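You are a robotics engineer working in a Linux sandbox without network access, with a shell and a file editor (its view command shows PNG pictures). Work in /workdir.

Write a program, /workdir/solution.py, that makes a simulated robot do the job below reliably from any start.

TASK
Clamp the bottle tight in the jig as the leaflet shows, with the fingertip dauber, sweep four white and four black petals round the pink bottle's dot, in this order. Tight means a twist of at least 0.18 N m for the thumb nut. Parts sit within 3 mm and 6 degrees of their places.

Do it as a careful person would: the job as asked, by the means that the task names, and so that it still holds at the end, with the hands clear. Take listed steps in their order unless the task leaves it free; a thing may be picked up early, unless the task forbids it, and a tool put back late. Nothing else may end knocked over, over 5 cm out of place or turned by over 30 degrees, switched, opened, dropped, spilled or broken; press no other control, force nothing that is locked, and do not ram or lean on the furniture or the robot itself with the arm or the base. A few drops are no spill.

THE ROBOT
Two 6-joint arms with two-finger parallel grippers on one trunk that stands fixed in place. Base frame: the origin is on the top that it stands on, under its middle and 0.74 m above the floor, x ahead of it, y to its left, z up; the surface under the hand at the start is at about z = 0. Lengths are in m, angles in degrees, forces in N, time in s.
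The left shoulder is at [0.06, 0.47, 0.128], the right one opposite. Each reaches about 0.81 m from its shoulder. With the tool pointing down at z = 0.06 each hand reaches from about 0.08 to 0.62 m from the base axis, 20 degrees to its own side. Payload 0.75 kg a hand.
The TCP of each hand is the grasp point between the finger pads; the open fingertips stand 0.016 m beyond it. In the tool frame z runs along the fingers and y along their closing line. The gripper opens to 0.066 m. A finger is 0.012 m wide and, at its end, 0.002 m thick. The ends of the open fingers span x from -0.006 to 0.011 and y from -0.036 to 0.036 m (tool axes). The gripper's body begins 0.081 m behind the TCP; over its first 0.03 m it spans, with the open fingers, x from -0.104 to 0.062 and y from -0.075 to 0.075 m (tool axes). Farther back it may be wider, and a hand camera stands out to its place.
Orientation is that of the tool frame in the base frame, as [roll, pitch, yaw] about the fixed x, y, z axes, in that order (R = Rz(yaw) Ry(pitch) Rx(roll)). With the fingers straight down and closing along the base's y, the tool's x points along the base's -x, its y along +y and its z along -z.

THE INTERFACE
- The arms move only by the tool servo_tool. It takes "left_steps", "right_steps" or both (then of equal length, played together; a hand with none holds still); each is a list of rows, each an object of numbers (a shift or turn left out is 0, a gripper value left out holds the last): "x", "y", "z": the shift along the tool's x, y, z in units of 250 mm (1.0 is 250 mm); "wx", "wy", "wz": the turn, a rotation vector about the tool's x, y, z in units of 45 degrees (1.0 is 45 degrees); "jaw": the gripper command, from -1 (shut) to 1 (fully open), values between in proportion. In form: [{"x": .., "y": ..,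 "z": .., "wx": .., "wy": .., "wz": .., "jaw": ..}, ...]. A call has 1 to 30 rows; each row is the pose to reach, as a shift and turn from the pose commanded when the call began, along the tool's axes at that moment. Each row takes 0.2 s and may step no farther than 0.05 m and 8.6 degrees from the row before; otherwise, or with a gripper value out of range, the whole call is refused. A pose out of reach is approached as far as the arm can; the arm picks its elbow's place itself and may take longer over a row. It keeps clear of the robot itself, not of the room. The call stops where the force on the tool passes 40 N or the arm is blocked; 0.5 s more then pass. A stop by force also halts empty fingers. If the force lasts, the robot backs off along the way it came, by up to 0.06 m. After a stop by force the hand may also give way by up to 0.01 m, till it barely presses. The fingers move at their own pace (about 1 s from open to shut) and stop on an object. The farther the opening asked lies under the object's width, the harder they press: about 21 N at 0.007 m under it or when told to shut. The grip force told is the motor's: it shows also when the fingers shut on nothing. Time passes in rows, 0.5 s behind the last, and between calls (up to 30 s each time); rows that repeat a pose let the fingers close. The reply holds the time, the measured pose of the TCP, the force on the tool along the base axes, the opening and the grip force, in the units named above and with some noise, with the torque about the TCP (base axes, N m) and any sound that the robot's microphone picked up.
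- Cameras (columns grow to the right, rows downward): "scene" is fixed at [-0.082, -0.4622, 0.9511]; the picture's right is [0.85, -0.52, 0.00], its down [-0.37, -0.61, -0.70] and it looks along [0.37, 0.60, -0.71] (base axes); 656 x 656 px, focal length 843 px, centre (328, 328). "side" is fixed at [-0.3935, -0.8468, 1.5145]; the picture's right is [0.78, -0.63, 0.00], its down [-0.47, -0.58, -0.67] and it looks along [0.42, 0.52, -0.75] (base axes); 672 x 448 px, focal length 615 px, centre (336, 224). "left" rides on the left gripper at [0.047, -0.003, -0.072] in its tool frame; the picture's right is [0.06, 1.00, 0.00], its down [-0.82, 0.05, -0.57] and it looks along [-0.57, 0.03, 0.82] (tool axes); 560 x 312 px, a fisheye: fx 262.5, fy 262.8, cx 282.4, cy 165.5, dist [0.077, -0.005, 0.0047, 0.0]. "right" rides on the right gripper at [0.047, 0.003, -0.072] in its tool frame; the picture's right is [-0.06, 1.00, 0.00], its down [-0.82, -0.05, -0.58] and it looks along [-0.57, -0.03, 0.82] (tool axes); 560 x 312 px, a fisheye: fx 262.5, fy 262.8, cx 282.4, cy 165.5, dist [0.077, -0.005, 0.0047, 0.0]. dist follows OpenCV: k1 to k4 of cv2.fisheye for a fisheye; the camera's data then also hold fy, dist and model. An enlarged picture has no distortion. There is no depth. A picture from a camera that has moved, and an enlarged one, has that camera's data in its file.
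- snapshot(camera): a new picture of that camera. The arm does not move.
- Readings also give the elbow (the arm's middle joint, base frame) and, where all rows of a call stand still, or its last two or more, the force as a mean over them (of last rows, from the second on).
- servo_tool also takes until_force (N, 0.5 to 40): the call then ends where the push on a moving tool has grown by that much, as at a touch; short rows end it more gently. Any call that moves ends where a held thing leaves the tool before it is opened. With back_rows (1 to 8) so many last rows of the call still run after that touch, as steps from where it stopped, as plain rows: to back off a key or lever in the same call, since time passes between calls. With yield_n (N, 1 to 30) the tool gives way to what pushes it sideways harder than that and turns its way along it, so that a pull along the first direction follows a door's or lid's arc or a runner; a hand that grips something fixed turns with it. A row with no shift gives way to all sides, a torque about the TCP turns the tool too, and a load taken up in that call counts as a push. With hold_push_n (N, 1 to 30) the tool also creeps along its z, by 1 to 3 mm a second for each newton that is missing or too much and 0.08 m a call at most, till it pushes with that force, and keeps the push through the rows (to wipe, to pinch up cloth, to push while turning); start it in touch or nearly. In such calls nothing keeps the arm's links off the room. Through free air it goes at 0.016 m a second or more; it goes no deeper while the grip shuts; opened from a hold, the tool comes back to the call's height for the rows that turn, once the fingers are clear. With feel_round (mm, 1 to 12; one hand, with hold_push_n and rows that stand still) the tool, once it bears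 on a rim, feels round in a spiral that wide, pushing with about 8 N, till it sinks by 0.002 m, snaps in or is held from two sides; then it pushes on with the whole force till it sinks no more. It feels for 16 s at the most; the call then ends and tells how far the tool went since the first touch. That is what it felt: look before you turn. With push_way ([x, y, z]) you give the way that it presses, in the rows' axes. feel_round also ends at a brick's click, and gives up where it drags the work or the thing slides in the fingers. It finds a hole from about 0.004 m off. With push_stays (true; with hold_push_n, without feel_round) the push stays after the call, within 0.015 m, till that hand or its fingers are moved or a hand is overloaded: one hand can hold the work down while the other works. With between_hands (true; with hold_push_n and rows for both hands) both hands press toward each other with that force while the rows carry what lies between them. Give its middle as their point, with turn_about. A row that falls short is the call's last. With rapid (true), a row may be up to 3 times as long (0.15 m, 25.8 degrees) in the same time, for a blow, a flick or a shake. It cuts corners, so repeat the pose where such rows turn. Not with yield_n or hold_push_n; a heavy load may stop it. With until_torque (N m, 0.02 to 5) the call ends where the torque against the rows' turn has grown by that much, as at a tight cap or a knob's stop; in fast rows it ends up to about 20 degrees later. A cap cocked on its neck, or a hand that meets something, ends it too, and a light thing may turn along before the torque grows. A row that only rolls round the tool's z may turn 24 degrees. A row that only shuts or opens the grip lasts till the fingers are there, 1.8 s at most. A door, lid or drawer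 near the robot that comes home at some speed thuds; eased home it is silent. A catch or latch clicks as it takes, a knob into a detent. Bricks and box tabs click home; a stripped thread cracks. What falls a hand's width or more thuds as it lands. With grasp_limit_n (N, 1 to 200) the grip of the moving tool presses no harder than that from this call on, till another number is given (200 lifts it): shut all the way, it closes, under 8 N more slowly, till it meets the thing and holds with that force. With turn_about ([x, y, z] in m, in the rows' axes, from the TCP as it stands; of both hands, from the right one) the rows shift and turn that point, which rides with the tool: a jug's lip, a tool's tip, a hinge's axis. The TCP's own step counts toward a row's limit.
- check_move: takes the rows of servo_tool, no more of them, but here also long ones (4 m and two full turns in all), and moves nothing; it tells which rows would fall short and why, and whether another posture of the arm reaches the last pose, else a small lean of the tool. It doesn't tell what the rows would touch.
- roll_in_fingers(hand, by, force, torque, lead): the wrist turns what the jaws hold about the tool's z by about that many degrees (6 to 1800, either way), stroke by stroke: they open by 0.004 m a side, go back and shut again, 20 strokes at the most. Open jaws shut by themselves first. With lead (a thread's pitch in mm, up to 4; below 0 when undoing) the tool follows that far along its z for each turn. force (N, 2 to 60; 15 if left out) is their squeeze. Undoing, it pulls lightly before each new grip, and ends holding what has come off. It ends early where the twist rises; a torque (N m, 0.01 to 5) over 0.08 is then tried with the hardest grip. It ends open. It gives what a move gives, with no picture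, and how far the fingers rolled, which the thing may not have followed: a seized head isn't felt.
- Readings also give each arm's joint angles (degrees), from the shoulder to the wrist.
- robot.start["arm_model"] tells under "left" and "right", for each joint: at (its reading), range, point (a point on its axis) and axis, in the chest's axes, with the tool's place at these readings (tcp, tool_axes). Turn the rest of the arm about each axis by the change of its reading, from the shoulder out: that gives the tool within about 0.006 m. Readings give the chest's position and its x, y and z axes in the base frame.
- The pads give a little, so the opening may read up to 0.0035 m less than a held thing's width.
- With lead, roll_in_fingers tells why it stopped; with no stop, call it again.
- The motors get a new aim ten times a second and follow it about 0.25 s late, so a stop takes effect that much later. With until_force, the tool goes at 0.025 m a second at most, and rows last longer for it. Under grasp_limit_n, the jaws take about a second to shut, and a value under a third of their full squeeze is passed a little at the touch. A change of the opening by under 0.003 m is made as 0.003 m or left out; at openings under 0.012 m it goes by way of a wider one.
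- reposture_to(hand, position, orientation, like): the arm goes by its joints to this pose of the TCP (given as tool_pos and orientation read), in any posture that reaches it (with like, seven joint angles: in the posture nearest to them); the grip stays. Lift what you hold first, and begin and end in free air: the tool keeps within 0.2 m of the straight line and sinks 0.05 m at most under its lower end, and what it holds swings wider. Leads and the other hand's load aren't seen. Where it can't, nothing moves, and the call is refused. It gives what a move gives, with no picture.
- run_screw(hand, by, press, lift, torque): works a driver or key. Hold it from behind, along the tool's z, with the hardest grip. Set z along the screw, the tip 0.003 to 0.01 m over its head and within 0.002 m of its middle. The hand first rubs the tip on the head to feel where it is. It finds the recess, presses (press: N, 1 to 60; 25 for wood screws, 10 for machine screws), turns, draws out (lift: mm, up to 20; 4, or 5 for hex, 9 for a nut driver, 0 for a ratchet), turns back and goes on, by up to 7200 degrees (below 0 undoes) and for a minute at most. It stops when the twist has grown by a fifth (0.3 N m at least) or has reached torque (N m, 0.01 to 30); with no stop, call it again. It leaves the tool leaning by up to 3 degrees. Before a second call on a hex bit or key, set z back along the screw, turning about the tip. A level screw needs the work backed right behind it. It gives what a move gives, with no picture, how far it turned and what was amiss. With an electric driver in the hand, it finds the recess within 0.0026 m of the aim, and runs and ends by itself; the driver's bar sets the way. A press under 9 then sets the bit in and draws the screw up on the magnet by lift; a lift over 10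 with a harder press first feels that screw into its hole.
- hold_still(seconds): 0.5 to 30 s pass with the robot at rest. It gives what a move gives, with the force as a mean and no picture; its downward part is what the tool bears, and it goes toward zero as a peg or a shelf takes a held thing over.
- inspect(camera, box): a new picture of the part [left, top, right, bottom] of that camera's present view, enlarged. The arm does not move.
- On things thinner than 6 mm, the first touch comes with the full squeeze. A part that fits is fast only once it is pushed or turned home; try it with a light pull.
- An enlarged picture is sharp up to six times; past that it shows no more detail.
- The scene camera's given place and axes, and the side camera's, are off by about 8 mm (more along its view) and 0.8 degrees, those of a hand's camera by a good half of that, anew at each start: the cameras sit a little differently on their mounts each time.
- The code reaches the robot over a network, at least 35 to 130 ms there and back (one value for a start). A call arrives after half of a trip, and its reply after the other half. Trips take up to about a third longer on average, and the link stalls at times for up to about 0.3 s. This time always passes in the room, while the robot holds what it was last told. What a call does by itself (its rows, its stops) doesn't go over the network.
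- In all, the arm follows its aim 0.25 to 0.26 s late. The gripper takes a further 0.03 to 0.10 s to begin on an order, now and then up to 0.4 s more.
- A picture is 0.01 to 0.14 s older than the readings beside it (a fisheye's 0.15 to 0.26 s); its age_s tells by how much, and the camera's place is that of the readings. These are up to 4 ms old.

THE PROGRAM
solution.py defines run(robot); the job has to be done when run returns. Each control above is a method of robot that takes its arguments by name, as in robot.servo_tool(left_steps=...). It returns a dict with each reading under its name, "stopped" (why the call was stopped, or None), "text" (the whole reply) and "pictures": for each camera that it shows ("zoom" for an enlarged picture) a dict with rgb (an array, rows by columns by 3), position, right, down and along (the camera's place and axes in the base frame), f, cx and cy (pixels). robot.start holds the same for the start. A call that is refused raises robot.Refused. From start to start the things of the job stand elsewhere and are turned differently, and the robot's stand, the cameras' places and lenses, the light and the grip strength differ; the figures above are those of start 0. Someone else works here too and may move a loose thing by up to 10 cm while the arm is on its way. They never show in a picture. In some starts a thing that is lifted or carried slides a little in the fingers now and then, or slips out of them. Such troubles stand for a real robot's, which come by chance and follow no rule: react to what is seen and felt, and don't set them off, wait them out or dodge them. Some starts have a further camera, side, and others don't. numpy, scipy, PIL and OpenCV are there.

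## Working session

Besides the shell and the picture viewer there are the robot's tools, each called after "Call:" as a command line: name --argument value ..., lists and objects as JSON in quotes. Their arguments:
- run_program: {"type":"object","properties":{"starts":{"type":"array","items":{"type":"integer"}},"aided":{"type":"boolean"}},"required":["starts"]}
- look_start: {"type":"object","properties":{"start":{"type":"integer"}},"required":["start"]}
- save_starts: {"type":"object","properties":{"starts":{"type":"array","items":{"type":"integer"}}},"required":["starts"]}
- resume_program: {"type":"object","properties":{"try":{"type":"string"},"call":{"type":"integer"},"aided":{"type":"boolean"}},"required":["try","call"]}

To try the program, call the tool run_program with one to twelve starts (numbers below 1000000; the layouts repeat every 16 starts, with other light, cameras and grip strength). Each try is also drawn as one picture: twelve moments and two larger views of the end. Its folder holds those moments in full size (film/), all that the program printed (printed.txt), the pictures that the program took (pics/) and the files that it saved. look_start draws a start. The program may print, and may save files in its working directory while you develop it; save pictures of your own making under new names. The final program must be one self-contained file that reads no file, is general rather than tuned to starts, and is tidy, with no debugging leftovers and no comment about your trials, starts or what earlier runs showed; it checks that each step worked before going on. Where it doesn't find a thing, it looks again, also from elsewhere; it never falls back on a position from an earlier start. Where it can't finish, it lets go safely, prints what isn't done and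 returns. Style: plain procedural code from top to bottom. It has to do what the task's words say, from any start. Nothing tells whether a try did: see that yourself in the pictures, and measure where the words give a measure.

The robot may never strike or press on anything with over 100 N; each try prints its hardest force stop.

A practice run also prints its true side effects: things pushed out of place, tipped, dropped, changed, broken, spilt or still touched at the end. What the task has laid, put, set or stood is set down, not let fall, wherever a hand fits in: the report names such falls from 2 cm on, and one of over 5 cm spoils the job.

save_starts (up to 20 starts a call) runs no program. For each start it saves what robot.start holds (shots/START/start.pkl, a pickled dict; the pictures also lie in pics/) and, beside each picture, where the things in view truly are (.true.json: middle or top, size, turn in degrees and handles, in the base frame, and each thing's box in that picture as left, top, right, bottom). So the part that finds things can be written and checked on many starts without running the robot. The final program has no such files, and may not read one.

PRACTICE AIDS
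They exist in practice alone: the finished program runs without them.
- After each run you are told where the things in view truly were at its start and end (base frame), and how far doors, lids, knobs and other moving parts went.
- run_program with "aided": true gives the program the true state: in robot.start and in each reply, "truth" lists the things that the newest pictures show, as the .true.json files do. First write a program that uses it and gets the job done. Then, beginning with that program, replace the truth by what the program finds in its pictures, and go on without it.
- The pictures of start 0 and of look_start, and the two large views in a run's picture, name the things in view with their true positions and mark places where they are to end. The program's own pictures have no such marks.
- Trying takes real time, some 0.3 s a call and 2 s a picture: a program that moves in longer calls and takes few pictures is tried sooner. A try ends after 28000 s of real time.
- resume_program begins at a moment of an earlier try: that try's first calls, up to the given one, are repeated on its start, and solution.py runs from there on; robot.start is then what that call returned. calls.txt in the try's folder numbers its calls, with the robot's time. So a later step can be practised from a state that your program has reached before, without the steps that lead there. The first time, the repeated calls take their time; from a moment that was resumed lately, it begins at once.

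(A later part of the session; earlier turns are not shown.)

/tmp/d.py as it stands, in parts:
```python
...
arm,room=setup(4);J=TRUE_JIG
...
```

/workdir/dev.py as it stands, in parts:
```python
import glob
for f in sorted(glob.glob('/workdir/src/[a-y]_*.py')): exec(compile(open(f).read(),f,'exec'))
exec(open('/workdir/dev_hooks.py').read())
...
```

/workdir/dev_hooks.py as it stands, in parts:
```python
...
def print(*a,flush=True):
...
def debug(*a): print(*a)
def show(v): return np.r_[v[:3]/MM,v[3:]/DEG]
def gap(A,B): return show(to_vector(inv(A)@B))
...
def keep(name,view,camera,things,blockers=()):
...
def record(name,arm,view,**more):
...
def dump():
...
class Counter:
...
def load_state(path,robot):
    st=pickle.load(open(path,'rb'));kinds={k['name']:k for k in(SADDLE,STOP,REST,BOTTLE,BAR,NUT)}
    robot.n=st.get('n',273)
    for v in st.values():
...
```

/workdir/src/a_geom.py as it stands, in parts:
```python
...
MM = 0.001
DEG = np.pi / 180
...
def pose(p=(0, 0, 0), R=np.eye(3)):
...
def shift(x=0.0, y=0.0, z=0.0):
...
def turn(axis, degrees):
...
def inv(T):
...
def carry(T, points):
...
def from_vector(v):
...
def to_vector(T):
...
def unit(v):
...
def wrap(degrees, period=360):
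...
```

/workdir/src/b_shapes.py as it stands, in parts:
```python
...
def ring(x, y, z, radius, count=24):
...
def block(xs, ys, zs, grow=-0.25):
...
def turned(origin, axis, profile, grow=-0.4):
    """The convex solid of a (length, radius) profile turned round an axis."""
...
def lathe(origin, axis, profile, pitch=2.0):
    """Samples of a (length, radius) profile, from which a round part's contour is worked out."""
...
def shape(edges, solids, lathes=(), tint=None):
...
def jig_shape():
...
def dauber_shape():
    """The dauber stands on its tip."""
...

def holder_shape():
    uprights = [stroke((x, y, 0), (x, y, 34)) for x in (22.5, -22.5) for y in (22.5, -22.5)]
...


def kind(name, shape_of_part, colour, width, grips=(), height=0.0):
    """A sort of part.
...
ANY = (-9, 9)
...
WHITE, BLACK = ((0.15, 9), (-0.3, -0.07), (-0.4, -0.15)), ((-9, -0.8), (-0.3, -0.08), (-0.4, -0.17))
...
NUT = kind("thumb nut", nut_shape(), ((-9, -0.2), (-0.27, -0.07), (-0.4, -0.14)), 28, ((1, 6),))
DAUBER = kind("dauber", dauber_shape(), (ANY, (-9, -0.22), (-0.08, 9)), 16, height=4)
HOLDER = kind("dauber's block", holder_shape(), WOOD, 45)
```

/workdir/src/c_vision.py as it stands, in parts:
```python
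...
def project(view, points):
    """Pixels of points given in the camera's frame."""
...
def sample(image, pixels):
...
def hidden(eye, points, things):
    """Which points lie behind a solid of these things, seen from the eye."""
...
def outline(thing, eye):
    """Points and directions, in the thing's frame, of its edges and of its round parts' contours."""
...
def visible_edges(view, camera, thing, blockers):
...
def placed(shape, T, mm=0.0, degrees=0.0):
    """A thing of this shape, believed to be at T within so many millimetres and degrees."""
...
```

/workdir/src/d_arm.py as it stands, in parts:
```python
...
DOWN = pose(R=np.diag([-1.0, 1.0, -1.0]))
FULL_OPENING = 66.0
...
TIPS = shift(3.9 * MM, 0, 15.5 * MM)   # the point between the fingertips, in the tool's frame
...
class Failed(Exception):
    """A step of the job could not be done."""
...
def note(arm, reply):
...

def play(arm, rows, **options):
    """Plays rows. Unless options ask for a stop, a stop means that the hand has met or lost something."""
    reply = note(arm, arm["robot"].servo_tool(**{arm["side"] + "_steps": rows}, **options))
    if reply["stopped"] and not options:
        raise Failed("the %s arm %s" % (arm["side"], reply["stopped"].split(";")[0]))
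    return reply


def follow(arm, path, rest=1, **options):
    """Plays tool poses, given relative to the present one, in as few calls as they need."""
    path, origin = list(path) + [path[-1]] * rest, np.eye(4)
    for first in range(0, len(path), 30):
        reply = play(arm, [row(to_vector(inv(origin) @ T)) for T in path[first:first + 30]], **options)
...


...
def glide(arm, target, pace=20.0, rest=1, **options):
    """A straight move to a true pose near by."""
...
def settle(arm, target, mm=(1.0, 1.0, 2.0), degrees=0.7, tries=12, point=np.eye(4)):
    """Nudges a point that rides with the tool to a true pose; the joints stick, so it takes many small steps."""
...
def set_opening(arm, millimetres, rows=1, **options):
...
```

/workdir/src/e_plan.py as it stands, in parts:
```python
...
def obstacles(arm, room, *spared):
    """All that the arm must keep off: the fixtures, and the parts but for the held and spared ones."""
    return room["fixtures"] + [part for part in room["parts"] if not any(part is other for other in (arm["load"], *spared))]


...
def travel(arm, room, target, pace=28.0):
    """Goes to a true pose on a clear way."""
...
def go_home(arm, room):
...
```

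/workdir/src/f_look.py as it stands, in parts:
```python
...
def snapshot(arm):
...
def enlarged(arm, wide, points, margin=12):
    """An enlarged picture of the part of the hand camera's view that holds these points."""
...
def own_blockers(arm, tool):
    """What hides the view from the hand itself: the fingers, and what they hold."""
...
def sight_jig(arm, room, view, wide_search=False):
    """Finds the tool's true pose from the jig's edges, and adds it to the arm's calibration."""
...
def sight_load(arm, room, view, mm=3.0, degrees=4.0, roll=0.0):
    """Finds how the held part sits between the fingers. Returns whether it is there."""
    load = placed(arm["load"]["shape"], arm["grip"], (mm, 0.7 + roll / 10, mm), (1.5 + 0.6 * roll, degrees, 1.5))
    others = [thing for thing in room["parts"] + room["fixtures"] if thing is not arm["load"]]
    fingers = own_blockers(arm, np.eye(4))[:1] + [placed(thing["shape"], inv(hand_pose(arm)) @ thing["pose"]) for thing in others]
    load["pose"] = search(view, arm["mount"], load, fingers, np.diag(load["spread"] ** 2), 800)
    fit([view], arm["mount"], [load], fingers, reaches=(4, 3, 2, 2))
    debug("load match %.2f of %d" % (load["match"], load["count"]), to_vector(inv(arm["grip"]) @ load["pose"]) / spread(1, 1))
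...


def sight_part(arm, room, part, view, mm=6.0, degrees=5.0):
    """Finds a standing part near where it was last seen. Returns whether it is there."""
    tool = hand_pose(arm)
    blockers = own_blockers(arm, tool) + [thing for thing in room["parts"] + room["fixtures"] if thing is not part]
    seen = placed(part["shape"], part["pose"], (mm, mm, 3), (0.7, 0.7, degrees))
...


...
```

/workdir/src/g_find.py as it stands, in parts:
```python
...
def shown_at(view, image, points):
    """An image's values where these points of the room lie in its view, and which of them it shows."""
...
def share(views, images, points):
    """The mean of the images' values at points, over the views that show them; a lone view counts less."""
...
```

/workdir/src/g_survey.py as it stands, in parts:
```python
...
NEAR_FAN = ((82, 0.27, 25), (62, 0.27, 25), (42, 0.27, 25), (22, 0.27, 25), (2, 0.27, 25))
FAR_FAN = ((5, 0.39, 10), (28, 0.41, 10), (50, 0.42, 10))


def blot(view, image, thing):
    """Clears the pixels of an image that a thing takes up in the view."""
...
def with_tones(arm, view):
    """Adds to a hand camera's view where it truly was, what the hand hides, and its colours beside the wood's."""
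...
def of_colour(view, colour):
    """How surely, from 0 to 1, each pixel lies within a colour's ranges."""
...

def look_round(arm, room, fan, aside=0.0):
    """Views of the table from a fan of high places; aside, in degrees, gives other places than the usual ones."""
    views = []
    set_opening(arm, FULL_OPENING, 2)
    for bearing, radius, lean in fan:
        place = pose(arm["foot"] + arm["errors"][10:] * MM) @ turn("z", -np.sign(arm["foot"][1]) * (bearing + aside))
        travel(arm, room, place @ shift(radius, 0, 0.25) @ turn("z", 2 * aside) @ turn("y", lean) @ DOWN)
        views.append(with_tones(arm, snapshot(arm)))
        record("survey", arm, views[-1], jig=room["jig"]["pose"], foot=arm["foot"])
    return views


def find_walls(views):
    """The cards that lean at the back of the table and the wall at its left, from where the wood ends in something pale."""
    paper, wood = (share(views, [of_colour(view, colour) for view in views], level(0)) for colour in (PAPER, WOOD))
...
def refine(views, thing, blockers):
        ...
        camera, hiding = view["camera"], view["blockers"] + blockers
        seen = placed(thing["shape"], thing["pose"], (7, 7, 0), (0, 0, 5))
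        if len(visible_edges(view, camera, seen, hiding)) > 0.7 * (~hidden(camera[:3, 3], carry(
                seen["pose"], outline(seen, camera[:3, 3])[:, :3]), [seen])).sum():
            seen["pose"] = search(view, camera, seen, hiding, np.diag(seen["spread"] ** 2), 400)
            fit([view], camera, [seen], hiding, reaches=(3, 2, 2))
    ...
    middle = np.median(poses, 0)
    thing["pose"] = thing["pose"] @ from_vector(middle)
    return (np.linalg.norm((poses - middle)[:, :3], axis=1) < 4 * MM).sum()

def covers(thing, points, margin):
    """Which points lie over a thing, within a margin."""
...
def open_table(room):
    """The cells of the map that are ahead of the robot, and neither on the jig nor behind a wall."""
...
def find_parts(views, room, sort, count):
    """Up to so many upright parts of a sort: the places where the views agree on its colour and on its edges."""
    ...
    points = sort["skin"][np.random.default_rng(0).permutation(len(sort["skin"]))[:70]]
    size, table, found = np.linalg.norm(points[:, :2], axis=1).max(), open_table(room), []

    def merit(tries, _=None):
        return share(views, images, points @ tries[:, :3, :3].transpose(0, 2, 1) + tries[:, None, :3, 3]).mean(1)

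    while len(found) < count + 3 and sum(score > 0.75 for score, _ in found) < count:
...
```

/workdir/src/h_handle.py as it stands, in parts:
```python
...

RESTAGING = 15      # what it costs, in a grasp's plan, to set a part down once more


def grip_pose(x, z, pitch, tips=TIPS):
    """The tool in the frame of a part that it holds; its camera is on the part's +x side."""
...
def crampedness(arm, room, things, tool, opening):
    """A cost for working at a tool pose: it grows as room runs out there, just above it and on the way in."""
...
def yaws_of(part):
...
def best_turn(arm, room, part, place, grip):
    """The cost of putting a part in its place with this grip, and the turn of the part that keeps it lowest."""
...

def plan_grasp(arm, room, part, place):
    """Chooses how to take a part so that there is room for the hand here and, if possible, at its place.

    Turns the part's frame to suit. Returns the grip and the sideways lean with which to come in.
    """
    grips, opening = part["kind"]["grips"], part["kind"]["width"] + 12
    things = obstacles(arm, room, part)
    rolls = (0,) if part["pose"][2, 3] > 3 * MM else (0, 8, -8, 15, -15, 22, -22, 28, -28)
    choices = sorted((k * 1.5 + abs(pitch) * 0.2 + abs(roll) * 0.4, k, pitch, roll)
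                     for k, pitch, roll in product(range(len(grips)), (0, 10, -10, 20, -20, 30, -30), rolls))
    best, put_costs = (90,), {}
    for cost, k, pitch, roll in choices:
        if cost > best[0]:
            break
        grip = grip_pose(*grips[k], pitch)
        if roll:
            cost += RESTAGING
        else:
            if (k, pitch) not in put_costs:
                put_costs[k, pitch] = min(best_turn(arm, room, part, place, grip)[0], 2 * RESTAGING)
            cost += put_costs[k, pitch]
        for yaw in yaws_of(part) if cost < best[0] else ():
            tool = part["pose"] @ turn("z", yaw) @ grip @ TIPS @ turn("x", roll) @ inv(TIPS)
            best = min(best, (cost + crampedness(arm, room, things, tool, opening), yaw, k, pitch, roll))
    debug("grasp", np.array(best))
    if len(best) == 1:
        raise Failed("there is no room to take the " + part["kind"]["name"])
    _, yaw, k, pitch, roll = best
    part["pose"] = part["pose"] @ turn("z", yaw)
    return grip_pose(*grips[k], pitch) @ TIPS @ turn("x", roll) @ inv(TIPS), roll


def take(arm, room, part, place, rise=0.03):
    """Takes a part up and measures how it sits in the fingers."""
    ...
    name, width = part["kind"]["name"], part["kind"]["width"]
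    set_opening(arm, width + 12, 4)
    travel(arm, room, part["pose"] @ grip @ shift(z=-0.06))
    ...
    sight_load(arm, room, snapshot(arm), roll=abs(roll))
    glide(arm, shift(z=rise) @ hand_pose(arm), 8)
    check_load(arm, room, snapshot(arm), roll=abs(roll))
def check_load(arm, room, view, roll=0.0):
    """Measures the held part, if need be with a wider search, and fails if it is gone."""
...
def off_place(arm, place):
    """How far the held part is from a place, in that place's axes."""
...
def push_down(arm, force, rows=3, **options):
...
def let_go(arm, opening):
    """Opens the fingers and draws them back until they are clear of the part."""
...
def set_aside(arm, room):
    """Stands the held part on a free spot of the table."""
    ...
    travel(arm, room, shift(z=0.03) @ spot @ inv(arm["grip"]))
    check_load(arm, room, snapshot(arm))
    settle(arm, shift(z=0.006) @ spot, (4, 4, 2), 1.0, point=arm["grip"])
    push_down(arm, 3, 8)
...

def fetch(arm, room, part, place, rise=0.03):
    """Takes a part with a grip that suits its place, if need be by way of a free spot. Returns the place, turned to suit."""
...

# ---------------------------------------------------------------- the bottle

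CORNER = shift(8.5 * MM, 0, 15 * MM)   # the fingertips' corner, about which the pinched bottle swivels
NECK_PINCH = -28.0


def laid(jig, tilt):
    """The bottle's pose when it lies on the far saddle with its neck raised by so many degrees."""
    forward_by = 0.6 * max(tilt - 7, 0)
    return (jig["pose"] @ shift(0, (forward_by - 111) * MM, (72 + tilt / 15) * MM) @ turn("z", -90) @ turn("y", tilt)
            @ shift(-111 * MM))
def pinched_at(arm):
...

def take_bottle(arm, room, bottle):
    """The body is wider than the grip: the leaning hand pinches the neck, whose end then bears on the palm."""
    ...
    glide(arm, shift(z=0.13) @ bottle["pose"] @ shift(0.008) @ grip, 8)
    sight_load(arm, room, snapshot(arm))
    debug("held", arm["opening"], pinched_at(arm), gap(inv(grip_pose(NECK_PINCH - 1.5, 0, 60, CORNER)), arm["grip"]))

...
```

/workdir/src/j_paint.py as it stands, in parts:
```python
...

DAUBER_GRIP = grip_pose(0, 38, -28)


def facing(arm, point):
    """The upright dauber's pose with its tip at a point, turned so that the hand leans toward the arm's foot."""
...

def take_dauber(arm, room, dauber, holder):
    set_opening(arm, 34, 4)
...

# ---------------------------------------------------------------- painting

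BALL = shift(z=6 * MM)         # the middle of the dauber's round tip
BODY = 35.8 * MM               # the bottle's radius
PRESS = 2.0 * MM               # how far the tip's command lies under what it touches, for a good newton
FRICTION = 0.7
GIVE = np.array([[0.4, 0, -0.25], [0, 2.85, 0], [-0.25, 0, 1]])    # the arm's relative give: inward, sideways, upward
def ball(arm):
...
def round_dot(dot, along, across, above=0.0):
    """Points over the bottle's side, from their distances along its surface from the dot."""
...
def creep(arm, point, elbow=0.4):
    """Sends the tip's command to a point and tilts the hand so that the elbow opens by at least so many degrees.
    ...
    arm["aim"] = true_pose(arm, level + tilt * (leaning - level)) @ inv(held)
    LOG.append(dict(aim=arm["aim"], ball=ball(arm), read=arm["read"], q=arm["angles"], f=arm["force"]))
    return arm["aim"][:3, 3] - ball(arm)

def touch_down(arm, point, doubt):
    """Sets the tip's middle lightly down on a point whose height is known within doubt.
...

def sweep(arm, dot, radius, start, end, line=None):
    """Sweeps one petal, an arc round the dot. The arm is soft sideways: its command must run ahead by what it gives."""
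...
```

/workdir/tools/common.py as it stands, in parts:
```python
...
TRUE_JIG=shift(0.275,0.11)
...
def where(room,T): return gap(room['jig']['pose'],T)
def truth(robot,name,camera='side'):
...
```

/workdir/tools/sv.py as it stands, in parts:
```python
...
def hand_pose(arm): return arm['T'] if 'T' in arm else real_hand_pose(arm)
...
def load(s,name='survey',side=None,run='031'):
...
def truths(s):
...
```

```bash
cd /workdir; python3 - <<'E'
def edit(p):
    global s,path
    path='/workdir/src/'+p;s=open(path).read()
def rep(a,b,new):
    global s
    s=s[:s.index(a)]+new+(s[s.index(b,s.index(a)):] if b else '')
def sub(a,b):
    global s
    assert a in s,a
    s=s.replace(a,b)
def done(): open(path,'w').write(s)

edit('b_shapes.py')
sub('''def holder_shape():''','''def handle_shape():
    """What shows of the dauber above its block."""
    profile = ((32, 8), (89, 8), (92, 6))
    return shape([ring(0, 0, 92, 6.5)], [turned((0, 0, 0), (0, 0, 1), profile)], [lathe((0, 0, 0), (0, 0, 1), profile)])


def holder_shape():''')
sub('''DAUBER = kind("dauber", dauber_shape(), (ANY, (-9, -0.22), (-0.08, 9)), 16, height=4)
''','''HANDLE = kind("dauber", handle_shape(), (ANY, (-9, -0.22), (-0.08, 9)), 16, height=4)
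DAUBER = kind("dauber", dauber_shape(), HANDLE["colour"], 16, height=4)
''')
done()

edit('d_arm.py')
rep('def play(','def follow(','''def play(arm, rows, **options):
    """Plays rows. Unless options ask for a stop, a stop means that the hand has met or lost something."""
    try:
        reply = note(arm, arm["robot"].servo_tool(**{arm["side"] + "_steps": rows}, **options))
    except arm["robot"].Refused as refusal:
        raise Failed("a move of the %s arm was refused: %s" % (arm["side"], refusal))
    if reply["stopped"] and not options:
        raise Failed("the %s arm %s" % (arm["side"], reply["stopped"].split(";")[0]))
    return reply


''')
done()

edit('e_plan.py')
sub('''    return room["fixtures"] + [part for part in room["parts"] if not any(part is other for other in (arm["load"], *spared))]''',
'''    parts = [part for part in room["parts"] if not any(part is other for other in (arm["load"], *spared))]
    return [room["jig"]] + room["racks"] + parts''')
sub('"""All that the arm must keep off: the fixtures, and the parts but for the held and spared ones."""','"""All that stands on the table, but for the held part and the spared ones."""')
done()

edit('f_look.py')
sub('''    others = [thing for thing in room["parts"] + room["fixtures"] if thing is not arm["load"]]
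    fingers = own_blockers(arm, np.eye(4))[:1] + [placed(thing["shape"], inv(hand_pose(arm)) @ thing["pose"]) for thing in others]
''','''    fingers = own_blockers(arm, np.eye(4))[:1] + [placed(thing["shape"], inv(hand_pose(arm)) @ thing["pose"])
                                                  for thing in obstacles(arm, room)]
''')
sub('''own_blockers(arm, tool) + [thing for thing in room["parts"] + room["fixtures"] if thing is not part]''','''own_blockers(arm, tool) + obstacles(arm, room, part)''')
done()

edit('g_survey.py')
sub('''FAR_FAN = ((5, 0.39, 10), (28, 0.41, 10), (50, 0.42, 10))
''','''FAR_FAN = ((5, 0.39, 10), (16, 0.4, -10), (28, 0.41, 10), (42, 0.41, -10), (52, 0.42, 10))
''')
rep('def look_round(','def find_walls(','''def look_round(arm, room, fan, aside=0.0):
    """Views of the table from a fan of high places; aside, in degrees, gives other places than the usual ones."""
    views, inward = [], -np.sign(arm["foot"][1])
    for bearing, radius, lean in fan:
        place = pose(arm["foot"] + arm["errors"][10:] * MM) @ turn("z", inward * (bearing + aside))
        travel(arm, room, place @ shift(radius, 0, 0.25) @ turn("z", -2 * inward * aside) @ turn("y", lean) @ DOWN)
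        view = snapshot(arm)
        sight_jig(arm, room, view)
        views.append(with_tones(arm, view))
        record("survey", arm, views[-1], jig=room["jig"]["pose"], foot=arm["foot"])
    return views


''')
sub('''        seen = placed(thing["shape"], thing["pose"], (7, 7, 0), (0, 0, 5))
        if len(visible_edges(view, camera, seen, hiding)) > 0.7 * (~hidden(camera[:3, 3], carry(
                seen["pose"], outline(seen, camera[:3, 3])[:, :3]), [seen])).sum():
''','''        seen = placed(thing["shape"], thing["pose"], (7, 7, 0), (1, 1, 5))
        facing_eye = ~hidden(camera[:3, 3], carry(seen["pose"], outline(seen, camera[:3, 3])[:, :3]), [seen])
        if len(visible_edges(view, camera, seen, hiding)) > 0.7 * facing_eye.sum():
''')
sub('''    thing["pose"] = thing["pose"] @ from_vector(middle)
''','''    thing["pose"] = thing["pose"] @ from_vector(middle * [1, 1, 0, 0, 0, 1])
''')
sub('''    size, table, found = np.linalg.norm(points[:, :2], axis=1).max(), open_table(room), []
''','''    size, table, found = np.linalg.norm(points[:, :2], axis=1).max(), open_table(room), []
    for (view, image), part in product(zip(views, images), room["parts"]):
        if part["kind"] is sort:
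            blot(view, image, part)
''')
s+='''

def find_paints(views, middle, reach):
    """The palette's big white and big black blob of paint within reach of a place, or None."""
    x, y = np.meshgrid(*[np.arange(-reach, reach, MM) + centre for centre in middle[:2]])
    cells, peaks = np.stack([x, y, np.full_like(x, 12 * MM)], -1), []
    for colour, radius in ((WHITE, 9.5), (BLACK, 7)):
        seen = share(views, [of_colour(view, colour) for view in views], cells)
        round_spot = cv2.GaussianBlur(seen, (0, 0), 0.6 * radius) - cv2.GaussianBlur(seen, (0, 0), 1.2 * radius)
        tops = (round_spot == cv2.dilate(round_spot, np.ones((11, 11)))) & (round_spot > 0.12)
        peaks.append(list(zip(round_spot[tops], cells[tops])))
    pairs = [(white * black, {"white": a, "black": b}) for (white, a), (black, b) in product(*peaks)
             if 0.044 < np.linalg.norm(a - b) < 0.058]
    debug("    paints", [(round(float(v), 3), p["white"][:2] / MM, p["black"][:2] / MM) for v, p in sorted(pairs, key=lambda pair: -pair[0])[:3]])
    return max(pairs, key=lambda pair: pair[0])[1] if pairs else None
'''
done()
E
cat > /tmp/v2.py <<'E'
import sys
exec(open('/workdir/tools/sv.py').read())
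for s in map(int,sys.argv[1:]):
    L=load(s,side='left')[:8];R=load(s,side='right');J=L[0]['r']['jig'];jig=placed(jig_shape(),J);F=J@inv(TRUE_JIG)
    room=dict(jig=jig,racks=[],parts=[],walls=find_walls(L+R))
    t=[t for t in truths(s) if 'palette' in t['name']][0];T=F@shift(*t['centre'][:2])@turn('z',t['yaw'])
    print('START',s)
    find_parts(R,room,HANDLE,1)
    for V,m,r in [(R,np.array([.4,-.3]),.3)]+[([v],T[:2,3],.13) for v in load(s,'palette')]:
        p=find_paints(V,m,r);print('  =',p and [carry(inv(T),x)[:2]/MM for x in p.values()])
E
(python3 /tmp/v2.py 2 3 4 5 6 8 > /tmp/a.txt 2>&1 &  python3 /tmp/v2.py 9 10 11 12 13 14 > /tmp/b.txt 2>&1; wait); cat /tmp/a.txt /tmp/b.txt | sed 's/  */ /g; s/array//g' | cut -c1-200 | head -220
```

```text
START 2
 dauber [ 157.11 -233.76 4. 79.68] peak 0.51 colour 0.58 views 2
 paints [(0.131, ([ 434., -286.]), ([ 420., -237.])), (0.035, ([ 623., -333.]), ([ 642., -289.])), (0.024, ([ 608., -600.]), ([ 618., -549.]))]
 = [([-32.29, 3.52]), ([18.41, 8.67])]
 paints [(0.108, ([ 436.78, -284.59]), ([ 422.78, -236.59]))]
 = [([-31.4 , 0.54]), ([18.32, 5.86])]
 paints [(0.101, ([ 437.78, -285.59]), ([ 422.78, -237.59]))]
 = [([-32.56, -0.27]), ([17.34, 6.04])]
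START 3
 dauber [ 155.31 -236.61 4. 6.56] peak 0.51 colour 0.58 views 2
 paints [(0.13, ([ 411., -257.]), ([ 402., -207.])), (0.035, ([ 590., -581.]), ([ 605., -535.])), (0.032, ([ 564., -561.]), ([ 605., -535.]))]
 = [([-33.3 , 4.79]), ([17.11, 11.1 ])]
 paints [(0.105, ([ 412. , -255.49]), ([ 404. , -207.49]))]
 = [([-31.85, 3.71]), ([16.51, 9.13])]
 paints [(0.108, ([ 413. , -255.49]), ([ 404. , -206.49]))]
 = [([-31.9 , 2.71]), ([17.51, 9.07])]
START 4
 dauber [ 155.75 -237.11 4. 15.88] peak 0.52 colour 0.58 views 2
 paints [(0.119, ([ 406., -332.]), ([ 408., -281.])), (0.041, ([ 597., -600.]), ([ 605., -548.])), (0.033, ([ 573., -581.]), ([ 605., -548.]))]
 = [([-33.99, 4.45]), ([16.75, 10.01])]
 paints [(0.107, ([ 408.43, -331.04]), ([ 409.43, -281.04]))]
 = [([-32.68, 2.19]), ([16.91, 8.6 ])]
 paints [(0.108, ([ 410.43, -331.04]), ([ 409.43, -280.04]))]
 = [([-32.39, 0.21]), ([17.9 , 8.74])]
START 5
 dauber [ 156.16 -236.34 4. 12.64] peak 0.51 colour 0.60 views 2
 paints [(0.127, ([ 431., -270.]), ([ 436., -220.])), (0.04, ([ 606., -600.]), ([ 615., -548.])), (0.032, ([ 582., -580.]), ([ 615., -548.]))]
 = [([-32.73, 3.03]), ([17.13, 9.25])]
 paints [(0.063, ([ 435.22, -266.75]), ([ 437.22, -220.75]))]
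 = [([-28.63, -0.36]), ([16.67, 7.89])]
 paints [(0.11, ([ 431.22, -269.75]), ([ 435.22, -219.75]))]
 = [([-32.45, 2.88]), ([17.2 , 10.06])]
START 6
 dauber [ 156.28 -235.99 4. 79.07] peak 0.52 colour 0.62 views 2
 paints [(0.131, ([ 457., -256.]), ([ 444., -208.])), (0.04, ([ 610., -600.]), ([ 618., -547.])), (0.035, ([ 588., -580.]), ([ 618., -547.]))]
 = [([-32.51, 3.12]), ([16.8, 9.5])]
 paints [(0.109, ([ 457.69, -256.36]), ([ 445.69, -209.36]))]
 = [([-32.97, 2.49]), ([15.23, 8.01])]
 paints [(0.103, ([ 459.69, -254.36]), ([ 445.69, -206.36]))]
 = [([-31.26, 0.23]), ([18.2 , 7.61])]
START 8
 dauber [ 158.49 -234.8 4. 15.77] peak 0.51 colour 0.57 views 1
 paints [(0.121, ([ 426., -323.]), ([ 434., -273.])), (0.032, ([ 594., -580.]), ([ 619., -541.])), (0.032, ([ 570., -561.]), ([ 619., -541.]))]
 = [([-33.6 , 3.33]), ([16.73, 8.93])]
 paints [(0.108, ([ 428.15, -322.5 ]), ([ 434.15, -274.5 ]))]
 = [([-32.54, 1.39]), ([15.32, 8.38])]
 paints [(0.105, ([ 428.15, -321.5 ]), ([ 433.15, -273.5 ]))]
 = [([-31.58, 1.65]), ([16.02, 9.61])]
START 9
 dauber [ 157.4 -234.86 4. 78.43] peak 0.52 colour 0.60 views 2
 paints [(0.114, ([ 420., -288.]), ([ 444., -242.])), (0.042, ([ 620., -600.]), ([ 626., -545.])), (0.025, ([ 646., -503.]), ([ 618., -537.]))]
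 = [([-32.87, 2.39]), ([18.72, 7.91])]
 paints [(0.067, ([ 424.21, -284.97]), ([ 445.21, -240.97]))]
 = [([-28.01, 0.57]), ([20.25, 7.48])]
 paints [(0.1, ([ 421.21, -287.97]), ([ 443.21, -243.97]))]
 = [([-32.17, 1.41]), ([16.65, 7.48])]
START 10
 dauber [ 157.96 -233.71 4. 74.53] peak 0.51 colour 0.59 views 2
 paints [(0.139, ([ 446., -291.]), ([ 429., -244.])), (0.041, ([ 620., -600.]), ([ 625., -545.])), (0.034, ([ 598., -581.]), ([ 625., -545.]))]
 = [([-30.58, 3.17]), ([19.1 , 8.59])]
 paints [(0.11, ([ 448.85, -291.53]), ([ 431.85, -244.53]))]
 = [([-31.78, 0.52]), ([17.91, 5.94])]
 paints [(0.097, ([ 449.85, -291.53]), ([ 430.85, -244.53]))]
 = [([-32.01, -0.45]), ([18.15, 6.91])]
START 11
 dauber [ 156.6 -237.55 4. 7.27] peak 0.53 colour 0.59 views 2
 paints [(0.124, ([ 457., -311.]), ([ 434., -267.])), (0.024, ([ 662., -444.]), ([ 605., -449.])), (0.016, ([ 675., -374.]), ([ 654., -413.]))]
 = [([-32.14, 4.7 ]), ([17.17, 10.5 ])]
 paints [(0.101, ([ 456.93, -312.3 ]), ([ 433.93, -268.3 ]))]
 = [([-33.33, 5.22]), ([15.98, 11.03])]
 paints [(0.109, ([ 456.93, -310.3 ]), ([ 431.93, -266.3 ]))]
 = [([-31.46, 4.51]), ([18.56, 12.18])]
START 12
 dauber [ 158.09 -233.94 4. 77.65] peak 0.52 colour 0.60 views 2
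 paints [(0.13, ([ 421., -311.]), ([ 417., -259.])), (0.04, ([ 617., -600.]), ([ 622., -545.])), (0.035, ([ 591., -579.]), ([ 622., -545.]))]
 = [([-32.23, 3.23]), ([19.69, 8.13])]
 paints [(0.11, ([ 422.79, -310.83]), ([ 418.79, -260.83]))]
 = [([-32.03, 1.44]), ([17.89, 6.31])]
 paints [(0.095, ([ 422.79, -310.83]), ([ 416.79, -260.83]))]
 = [([-32.03, 1.44]), ([17.86, 8.31])]
START 13
 dauber [ 157.87 -234.33 4. 77.67] peak 0.52 colour 0.60 views 2
 paints [(0.127, ([ 419., -304.]), ([ 410., -254.])), (0.029, ([ 564., -562.]), ([ 612., -542.])), (0.029, ([ 587., -581.]), ([ 612., -542.]))]
 = [([-32.01, 2.76]), ([18.46, 8.54])]
 paints [(0.112, ([ 419.7 , -303.88]), ([ 410.7 , -254.88]))]
 = [([-31.93, 2.05]), ([17.54, 7.89])]
 paints [(0.098, ([ 419.7 , -303.88]), ([ 410.7 , -253.88]))]
 = [([-31.93, 2.05]), ([18.54, 7.83])]
START 14
 dauber [ 154.96 -238.79 4. 81.33] peak 0.51 colour 0.60 views 2
 paints [(0.124, ([ 421., -293.]), ([ 409., -243.])), (0.037, ([ 581., -576.]), ([ 605., -537.])), (0.036, ([ 610., -600.]), ([ 611., -544.]))]
 = [([-34. , 6.02]), ([17.12, 11.6 ])]
 paints [(0.108, ([ 420.67, -291.51]), ([ 408.67, -243.51]))]
 = [([-32.48, 6.15]), ([16.65, 11.99])]
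 paints [(0.104, ([ 422.67, -289.51]), ([ 408.67, -241.51]))]
 = [([-30.75, 3.92]), ([18.63, 11.74])]
```

```bash
cd /workdir; python3 - <<'E'
exec(open('/dev/stdin').read()) if 0 else None
E
cat > tools/ed.py <<'E'
class Ed:
    def __init__(s,p): s.p='/workdir/src/'+p;s.s=open(s.p).read()
    def rep(s,a,b,new):
        i=s.s.index(a);s.s=s.s[:i]+new+(s.s[s.s.index(b,i+1):] if b else '');s.save()
    def sub(s,a,b):
        assert s.s.count(a)==1,(s.s.count(a),a)
        s.s=s.s.replace(a,b);s.save()
    def add(s,t): s.s+=t;s.save()
    def save(s): open(s.p,'w').write(s.s)
E
python3 - <<'E'
exec(open('/workdir/tools/ed.py').read())
e=Ed('g_survey.py')
e.sub('''    pairs = [(white * black, {"white": a, "black": b}) for (white, a), (black, b) in product(*peaks)
             if 0.044 < np.linalg.norm(a - b) < 0.058]
''','''    pairs = [(white * black, {"white": a, "black": b}) for (white, a), (black, b) in product(*peaks)
             if 0.044 < np.linalg.norm(a - b) < 0.058 and white * black > 0.07]
''')
e.add('''

def find_loose(arm, room, fan, needed, views=()):
    """Finds anew the needed parts that are not on the jig or in the hand; where some are missing, looks from other places.

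    Returns the views.
    """
    kept = [part for part in room["parts"] if part is arm["load"] or covers(room["jig"], part["pose"][:3, 3], 0)
            or not any(part["kind"] is sort for sort, _ in needed)]
    views = list(views)
    for aside in (0, 10):
        if aside or not views:
            views += look_round(arm, room, fan, aside)
        room["parts"], missing = list(kept), []
        for sort, count in needed:
            count -= sum(part["kind"] is sort for part in kept)
            found = find_parts(views, room, sort, count) if count else []
            room["parts"] += found
            missing += [sort["name"]] * (count - len(found))
        if not missing:
            return views
    raise Failed("not found standing on the table: " + ", ".join(missing))
''')

e=Ed('h_handle.py')
e.rep('def plan_grasp(','def take(','''def plan_grasp(arm, room, part, place):
    """Chooses how to take a part so that there is room for the hand here and, if possible, at its place.

    Turns the part's frame to suit. Returns the plan's cost, the part, the grip and the grip's sideways lean.
    """
    grips, opening = part["kind"]["grips"], part["kind"]["width"] + 12
    things = obstacles(arm, room, part)
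    rolls = (0,) if part["pose"][2, 3] > 2 * MM else (0, 8, -8, 15, -15, 22, -22, 28, -28)
    choices = sorted((k * 1.5 + abs(pitch) * 0.2 + abs(roll) * 0.4, k, pitch, roll)
                     for k, pitch, roll in product(range(len(grips)), (0, 10, -10, 20, -20, 30, -30), rolls))
    best, put_costs = (HOPELESS, 0, 0, 0, 0), {}
    for cost, k, pitch, roll in choices:
        if cost > best[0]:
            break
        grip = grip_pose(*grips[k], pitch)
        if roll:
            cost += RESTAGING
        else:
            if (k, pitch) not in put_costs:
                put_costs[k, pitch] = min(best_turn(arm, room, part, place, grip)[0], 2 * RESTAGING)
            cost += put_costs[k, pitch]
        for yaw in yaws_of(part) if cost < best[0] else ():
            tool = part["pose"] @ turn("z", yaw) @ grip @ TIPS @ turn("x", roll) @ inv(TIPS)
            best = min(best, (cost + crampedness(arm, room, things, tool, opening), yaw, k, pitch, roll))
    debug("grasp", where(room, part["pose"])[[0, 1, 5]], np.array(best))
    cost, yaw, k, pitch, roll = best
    part["pose"] = part["pose"] @ turn("z", yaw)
    return cost, part, grip_pose(*grips[k], pitch) @ TIPS @ turn("x", roll) @ inv(TIPS), roll


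''')
e.sub('''RESTAGING = 15      # what it costs, in a grasp's plan, to set a part down once more
''','') if 'RESTAGING = 15' not in e.s else None
e.sub('''RESTAGING = 15      # what it costs, in a grasp's plan, to set a part down once more
''','''RESTAGING = 15      # what it costs, in a grasp's plan, to set a part down once more
HOPELESS = 90       # the cost from which on a grasp is not tried
''')
e.rep('def take(arm','    set_opening(arm, width + 12, 4)','''def take(arm, room, parts, place):
    """Takes up the handiest of these parts, and measures how it sits in the fingers."""
    cost, part, grip, roll = min((plan_grasp(arm, room, part, place) for part in parts), key=lambda plan: plan[0])
    name, width = part["kind"]["name"], part["kind"]["width"]
    if cost >= HOPELESS:
        raise Failed("there is no room to take the " + name)
''')
e.sub('glide(arm, shift(z=rise) @ hand_pose(arm), 8)','glide(arm, shift(z=0.03) @ hand_pose(arm), 8)')
e.sub('''    check_load(arm, room, snapshot(arm))
    settle(arm, shift(z=0.006) @ spot''','''    sight_load(arm, room, snapshot(arm))
    settle(arm, shift(z=0.006) @ spot''')
e.rep('def fetch(','# ---------------------------------------------------------------- the bottle','''def fetch(arm, room, parts, place):
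    """Takes one of these parts with a grip that suits its place, if need be by way of a free spot.

    Returns the part's turn at that place.
    """
    for _ in range(3):
        if not arm["load"]:
            take(arm, room, parts, place)
        parts = [arm["load"]]
        cost, yaw = best_turn(arm, room, arm["load"], place, inv(arm["grip"]))
        debug("fetched", cost, arm["grip"][:3, 2], arm["grip"][:3, 3] / MM)
        if cost < 2 * RESTAGING and abs(arm["grip"][1, 2]) < np.sin(5 * DEG):
            return turn("z", yaw)
        set_aside(arm, room)
    raise Failed("the hand gets no good hold of the " + parts[0]["kind"]["name"])


# ---------------------------------------------------------------- putting a part into the jig

def look_at_both(arm, room, base):
    """Measures, in one picture, the held part and the jig or block that it goes into."""
    view = snapshot(arm)
    check_load(arm, room, view)
    if base is room["jig"]:
        sight_jig(arm, room, view)
    else:
        sight_part(arm, room, base, view, 3, 2)
    keep("both", view, hand_pose(arm) @ arm["mount"], [base], own_blockers(arm, hand_pose(arm)) + [p for p in room["parts"] if p is not arm["load"] and p is not base])


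def sits_at(part, place):
    """Whether a part is in its place; the limits leave a margin for what the camera may be off."""
    off = to_vector(inv(place) @ part["pose"])
    return np.linalg.norm(off[:2]) < 2.5 * MM and off[2] < 3 * MM and np.linalg.norm(off[3:5 if part["kind"] in ROUND else 6]) < 5 * DEG


def put_in(arm, room, base, seat, mouth):
    """Lowers the held part onto its seat in the base, which begins mouth millimetres higher.

    Where the part sticks, it is lifted off and lined up again.
    """
    part = arm["load"]
    travel(arm, room, shift(z=(mouth + 22) * MM) @ base["pose"] @ seat @ inv(arm["grip"]))
    for _ in range(4):
        for height, mm, degrees in ((7, (1.0, 1.0, 2.0), 0.7), (2.5, (0.6, 0.6, 1.2), 0.5)):
            look_at_both(arm, room, base)
            place = base["pose"] @ seat
            ok = settle(arm, shift(z=(mouth + height) * MM) @ place, mm, degrees, point=arm["grip"])
            debug("lined up", ok, show(off_place(arm, place)))
        push_down(arm, 6, feel_round=3)
        debug("felt", show(off_place(arm, place)))
        for _ in range(4):
            before = off_place(arm, place)[2]
            push_down(arm, 7, 15 if before > 0.01 else 5)
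            if before - off_place(arm, place)[2] < 1.5 * MM:
                break
            debug("pushed", show(off_place(arm, place)))
        look_at_both(arm, room, base)
        debug("seen", show(off_place(arm, place)))
        if off_place(arm, place)[2] < 3 * MM:
            let_go(arm, part["kind"]["width"] + 12)
            part["pose"], view = place, snapshot(arm)
            sight_jig(arm, room, view)
            if not sight_part(arm, room, part, view, 2, 2):
                room["parts"] = [other for other in room["parts"] if other is not part]
                raise Failed("the %s is not seen in its place" % part["kind"]["name"])
            if not sits_at(part, place):
                raise Failed("the %s does not sit right" % part["kind"]["name"])
            return
        glide(arm, shift(z=(mouth + 22) * MM - off_place(arm, place)[2]) @ hand_pose(arm), 6)
    raise Failed("the %s does not go into its place" % part["kind"]["name"])


''')
e.s=e.s.replace('''np.linalg.norm(off[3:5 if part["kind"] in ROUND else 6])''','''np.linalg.norm(off[3:])''');e.save()
e.sub('(72 + tilt / 15) * MM','(AXIS + tilt / 15) * MM')
e.sub('NECK_PINCH = -28.0\n','NECK_PINCH = -28.0\nAXIS = 72.5                            # the height of the bottle\'s axis in the jig\n')
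e.rep('def take_bottle(',None,'''def pinch_neck(arm, bottle, grip):
    settle(arm, bottle["pose"] @ grip, (1.5, 1.0, 1.5), 1.0)
    set_opening(arm, 0, 3)
    debug("closed", arm["opening"])
    if not 40 < arm["opening"] < 56:
        raise Failed("the fingers missed the bottle's neck")
    arm["load"], arm["grip"] = bottle, inv(hand_pose(arm)) @ bottle["pose"]


def sight_bottle(arm, room, bottle, mm):
    view = snapshot(arm)
    sight_jig(arm, room, view)
    if not sight_part(arm, room, bottle, view, mm, mm / 2):
        raise Failed("the bottle is not where it was")


def take_bottle(arm, room, bottle):
    """The body is wider than the grip: the leaning hand pinches the neck, whose end then bears on the palm."""
    grip = grip_pose(NECK_PINCH, 0, 45, CORNER)
    set_opening(arm, FULL_OPENING, 4)
    travel(arm, room, shift(z=0.08) @ bottle["pose"] @ grip)
    for rise, mm in ((0.03, 6), (0.006, 3)):
        sight_bottle(arm, room, bottle, mm)
        glide(arm, shift(z=rise) @ bottle["pose"] @ grip, 10)
    pinch_neck(arm, bottle, grip)
    arm["grip"] = inv(grip_pose(NECK_PINCH - 1.5, 0, 60, CORNER))
    glide(arm, shift(z=0.075) @ bottle["pose"] @ shift(0.008) @ grip, 6)
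    debug("lifted", arm["opening"])
    glide(arm, shift(z=0.13) @ bottle["pose"] @ shift(0.008) @ grip, 8)
    check_load(arm, room, snapshot(arm))
    debug("held", arm["opening"], pinched_at(arm), gap(inv(grip_pose(NECK_PINCH - 1.5, 0, 60, CORNER)), arm["grip"]))


def lay_bottle(arm, room):
    """Sets the bottle's base into the far saddle, then lowers its neck while the hand comes upright."""
    jig, bottle = room["jig"], arm["load"]
    glide(arm, shift(z=0.035) @ laid(jig, 20) @ inv(arm["grip"]), 12)
    look_at_both(arm, room, jig)
    settle(arm, shift(z=0.012) @ laid(jig, 20), (2, 2, 3), 1.0, point=arm["grip"])
    debug("over", show(off_place(arm, laid(jig, 20))), arm["opening"], pinched_at(arm))
    pinch, start = pinched_at(arm), hand_pose(arm)
    path = [laid(jig, 20 - 12 * s ** 1.5) @ grip_pose(pinch, 0, 60 - 42 * s, CORNER) for s in np.linspace(0, 1, 20)]
    follow(arm, inv(start) @ np.array([shift(z=0.008) @ path[0], shift(z=0.004) @ path[0]] + path))
    arm["grip"] = inv(grip_pose(pinch, 0, 18, CORNER))
    look_at_both(arm, room, jig)
    debug("low", show(off_place(arm, laid(jig, 8))), arm["opening"], pinched_at(arm))
    pinch = pinched_at(arm)
    settle(arm, laid(jig, 7) @ grip_pose(pinch, 0, 17, CORNER) @ CORNER, (1, 1, 1.5), 1.5, point=CORNER)
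    arm["grip"] = inv(grip_pose(pinch, 0, 10, CORNER))
    glide(arm, laid(jig, 0) @ inv(arm["grip"]), 3)
    debug("down", show(off_place(arm, laid(jig, 0))), arm["opening"])
    push_down(arm, 4, 6)
    debug("pushed", show(off_place(arm, laid(jig, 0))), arm["opening"])
    let_go(arm, 62)
    bottle["pose"] = laid(jig, 0)


def centre_bottle(arm, room, bottle):
    """Slides the bottle along its saddles until it lies midway between the end stops."""
    place, grip = laid(room["jig"], 0), grip_pose(NECK_PINCH - 6, 0, 10, CORNER)
    set_opening(arm, 62, 2)
    travel(arm, room, bottle["pose"] @ grip @ shift(z=-0.055))
    for _ in range(5):
        sight_bottle(arm, room, bottle, 3)
        off = to_vector(inv(place) @ bottle["pose"])
        debug("bottle off", show(off));truth(arm["robot"], "pink")
        if abs(off[0]) < 1.3 * MM and sits_at(bottle, shift(z=MM) @ place):
            return
        bottle["pose"] = place @ shift(off[0])
        glide(arm, bottle["pose"] @ grip, 8)
        pinch_neck(arm, bottle, grip)
        settle(arm, place, (0.5, 3, 3), 3, point=arm["grip"])
        debug("slid", show(off_place(arm, place)))
        let_go(arm, 62)
    raise Failed("the bottle does not lie midway between the end stops")
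''')

e=Ed('j_paint.py')
e.rep('def take_dauber(','# ---------------------------------------------------------------- painting','''def take_dauber(arm, room):
    """Draws the dauber out of its block, which is found under it."""
    dauber = next(part for part in room["parts"] if part["kind"] is HANDLE)
    holder = {**placed(HOLDER["shape"], shift(*dauber["pose"][:2, 3])), "kind": HOLDER}
    set_opening(arm, 34, 4)
    travel(arm, room, facing(arm, dauber["pose"][:3, 3]) @ shift(0.04, 0, 0.03) @ DAUBER_GRIP)
    for way, mm, degrees in (((0.015, 0, 0.005), 6, 25), ((0, 0, 0), 2, 2)):
        view = snapshot(arm)
        if not sight_part(arm, room, holder, view, mm, degrees):
            raise Failed("the dauber's block is not where it was")
        dauber["pose"] = facing(arm, carry(holder["pose"], DAUBER_SEAT))
        if not sight_part(arm, room, dauber, view, 1, 0):
            raise Failed("the dauber is not seen in its block")
        glide(arm, facing(arm, dauber["pose"][:3, 3]) @ shift(*way) @ DAUBER_GRIP, 10)
    settle(arm, facing(arm, dauber["pose"][:3, 3]) @ DAUBER_GRIP, (1, 1, 1.5), 1.0)
    arm["grip"] = inv(hand_pose(arm)) @ dauber["pose"]
    set_opening(arm, 0, 3)
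    debug("closed", arm["opening"])
    if not 11 < arm["opening"] < 20:
        raise Failed("the fingers missed the dauber")
    room["parts"] = [part for part in room["parts"] if part["kind"] is not HOLDER] + [holder]
    dauber.update(kind=DAUBER, shape=DAUBER["shape"])
    arm["load"] = dauber
    glide(arm, shift(z=0.05) @ hand_pose(arm), 6)
    check_load(arm, room, snapshot(arm))


def put_dauber_back(arm, room):
    holder = next(part for part in room["parts"] if part["kind"] is HOLDER)
    put_in(arm, room, holder, inv(holder["pose"]) @ facing(arm, carry(holder["pose"], DAUBER_SEAT)), 30)


''')
e.sub('DAUBER_GRIP = grip_pose(0, 38, -28)\n','DAUBER_GRIP = grip_pose(0, 38, -28)\nDAUBER_SEAT = (0, 0, 4 * MM)    # where its tip stands in the block\n')
e.sub('''    LOG.append(dict(aim=arm["aim"], ball=ball(arm), read=arm["read"], q=arm["angles"], f=arm["force"]))
''','')
e.rep('def sweep(',None,'''def sweep(arm, dot, radius, start, end):
    """Sweeps one petal, an arc round the dot. The arm is soft sideways: its command must run ahead by what it gives."""
    def arc(angle):
        place = radius * np.cos(angle * DEG), radius * np.sin(angle * DEG)
        point = round_dot(dot, *place, 6 * MM)
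        return point, unit(point - round_dot(dot, *place))

    point, normal = arc(start)
    lead, axes = touch_down(arm, point, 3 * MM), facing(arm, point)[:3, :3]
    sunk = min((ball(arm) - point) @ normal / normal[2], 1 * MM)
    stride, angle, extra = np.sign(end - start) * 2.2 * MM / radius / DEG, start, np.zeros(3)
    for _ in range(40):
        if (end - angle) / stride < 0.3:
            glide(arm, shift(z=0.03) @ hand_pose(arm), 15)
            return
        point, normal = arc(angle + stride)
        way = arc(angle + 1.4 * stride)[0] - ball(arm)
        way = unit(way - (way @ normal) * normal)
        push = FRICTION * way - normal
        ahead = axes @ (GIVE @ axes.T @ (PRESS * push / -push[2]) + [0, 0.8 * MM * way @ axes[:, 1], 0])
        now = creep(arm, point + lead + ahead + extra + [0, 0, sunk])
        miss = point - ball(arm)
        height = -miss @ normal / normal[2]
        sunk = min(sunk, (sunk + height) / 2) if height < sunk else sunk - 0.3 * max(height - sunk - 0.5 * MM, 0)
        extra += 0.4 * (miss + [0, 0, height]) * [1, 1, 0]
        local = carry(inv(dot), ball(arm))
        across = BODY * np.arctan2(local[1], local[2] + BODY)
        angle += wrap(np.arctan2(across, local[0]) / DEG - angle)
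        debug("  r %.1f a %.0f h %.1f" % (np.hypot(local[0], across) / MM, angle, height / MM), "extra", extra @ axes / MM, "lead", (now - lead) @ axes / MM)
    raise Failed("the dauber does not get along its petal")


def look_past_dauber(arm, room, point, aside=0.04):
    """A view of a point from beside it, with the dauber upright and measured afresh."""
    travel(arm, room, facing(arm, point) @ shift(0.04, aside, 0.05) @ inv(arm["grip"]))
    view = snapshot(arm)
    for _ in range(2):
        check_load(arm, room, view)
    sight_jig(arm, room, view)
    return with_tones(arm, view)


def tip_tones(arm, view):
    """The lightness, redness and yellowness of the dauber's tip."""
    middle = (inv(arm["mount"]) @ arm["grip"] @ BALL)[:3, 3]
    offsets = np.array(list(product((-2.5 * MM, 0, 2.5 * MM), repeat=3)))
    return np.median(sample(view["tones"], project(view, middle + offsets)), 0)


def dip(arm, room, paint):
    """Loads the dauber's tip from a blob on the palette, which is looked for afresh."""
    view = look_past_dauber(arm, room, room["paints"][paint] + [0, 0, 0.01], 0.04 if paint == "black" else -0.04)
    debug("tip before", tip_tones(arm, view));record("pal", arm, view, grip=arm["grip"])
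    paints = find_paints([view], room["paints"][paint], 0.13)
    if not paints:
        raise Failed("the palette is not where it was")
    room["paints"] = paints
    point = paints[paint] + [0, 0, 8 * MM]
    glide(arm, facing(arm, point) @ shift(0.008, 0, 0.02) @ inv(arm["grip"]))
    touch_down(arm, point, 5 * MM)
    debug("dip", (ball(arm) - point) / MM)
    glide(arm, shift(z=0.04) @ hand_pose(arm), 15)


def unrolled(view, dot, reach):
    """The bottle's side round a dot, in cells of half a millimetre: distances along and across, tones and what is shown."""
    along, across = np.meshgrid(*[np.arange(-half, half, 0.5 * MM) for half in reach])
    return (along, across, *shown_at(view, view["tones"], round_dot(dot, along, across)))


def sight_dot(view, dot, reach):
    """The dot's frame, from the darkest spot on the bottle within reach (along, across) of a guess; None if there is none."""
    along, across, tones, shown = unrolled(view, dot, np.array(reach) + 0.012)
    light = tones[..., 0]
    dark = (cv2.GaussianBlur(light, (0, 0), 14) - cv2.GaussianBlur(light, (0, 0), 4)) * (cv2.erode(np.uint8(shown), np.ones((25, 25))) > 0)
    dark *= (np.abs(along) < reach[0]) & (np.abs(across) < reach[1])
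    spot = np.array([along.flat[dark.argmax()], across.flat[dark.argmax()]])
    if dark.max() < 0.1:
        return None
    for _ in range(3):
        near = np.hypot(along - spot[0], across - spot[1]) < 9 * MM
        weight = (np.percentile(light[near], 80) - 0.1 - light).clip(0) * near
        spot = np.array([(weight * along).sum(), (weight * across).sum()]) / weight.sum()
    debug("dot by", spot / MM, "darkness", dark.max())
    return dot @ shift(spot[0], 0, -BODY) @ turn("x", -spot[1] / BODY / DEG) @ shift(z=BODY)


PETALS = [("white", 16.3, *ends) for ends in ((-5, 95), (185, 85), (5, -95), (175, 275))]
PETALS += [("black", 12.5, *ends) for ends in ((-50, 50), (130, 230), (140, 40), (220, 320))]
''')
E
cat > /tmp/x12.py <<'E'
def upgrade(room):
    room['racks']=room['fixtures'][1:]
def run(robot):
    robot=Counter(robot)
    st=load_state('/workdir/runs/023_start0/state_paint.pkl',robot);arm,room=st['right'],st['room'];J=room['jig']['pose'];F=J@inv(TRUE_JIG);upgrade(room)
    try:
        views=find_loose(arm,room,FAR_FAN,((HANDLE,1),))
        room['paints']=find_paints(views,np.array([.4,-.3]),.3)
        take_dauber(arm,room)
        dot=J@shift(0,-.055,AXIS*MM+BODY)@turn('z',90)
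        dot=sight_dot(look_past_dauber(arm,room,dot[:3,3]),dot,(.04,.015))
        print('DOT',where(room,dot))
        def look():
            v=look_past_dauber(arm,room,dot[:3,3]);D=dot[:3,3]
            print('tip',tip_tones(arm,v));record('w',arm,v,dot=dot,grip=arm['grip']);sight_dot(v,dot,(.004,.004))
            return v
        for paint,r,a0,a1 in PETALS:
            print('=====',paint,a0,arm['reply']['t'])
            dip(arm,room,paint);truth(robot,'palette')
            look()
            glide(arm,facing(arm,dot[:3,3])@shift(.02,0,.03)@inv(arm['grip']))
            sweep(arm,dot,r*MM,a0,a1)
            v=look();truth(robot,'pink')
        D=dot[:3,3];record('z',arm,enlarged(arm,v,np.array([D+.045,D-.045,D+[.045,-.045,0],D+[-.045,.045,0]]),0),dot=dot,grip=arm['grip'])
        put_dauber_back(arm,room);go_home(arm,room)
    except Failed as e: print('FAILED',e)
    finally: dump()
E
sed -i 's/for k in(SADDLE,STOP,REST,BOTTLE,BAR,NUT)}/for k in(SADDLE,STOP,REST,BOTTLE,BAR,NUT,HOLDER,HANDLE)}/; s/if k!=.image.}/if k not in("image","tones","open","blockers")}/' dev_hooks.py
./build.sh tools/common.py /tmp/x12.py
```

```text
(no output)
```

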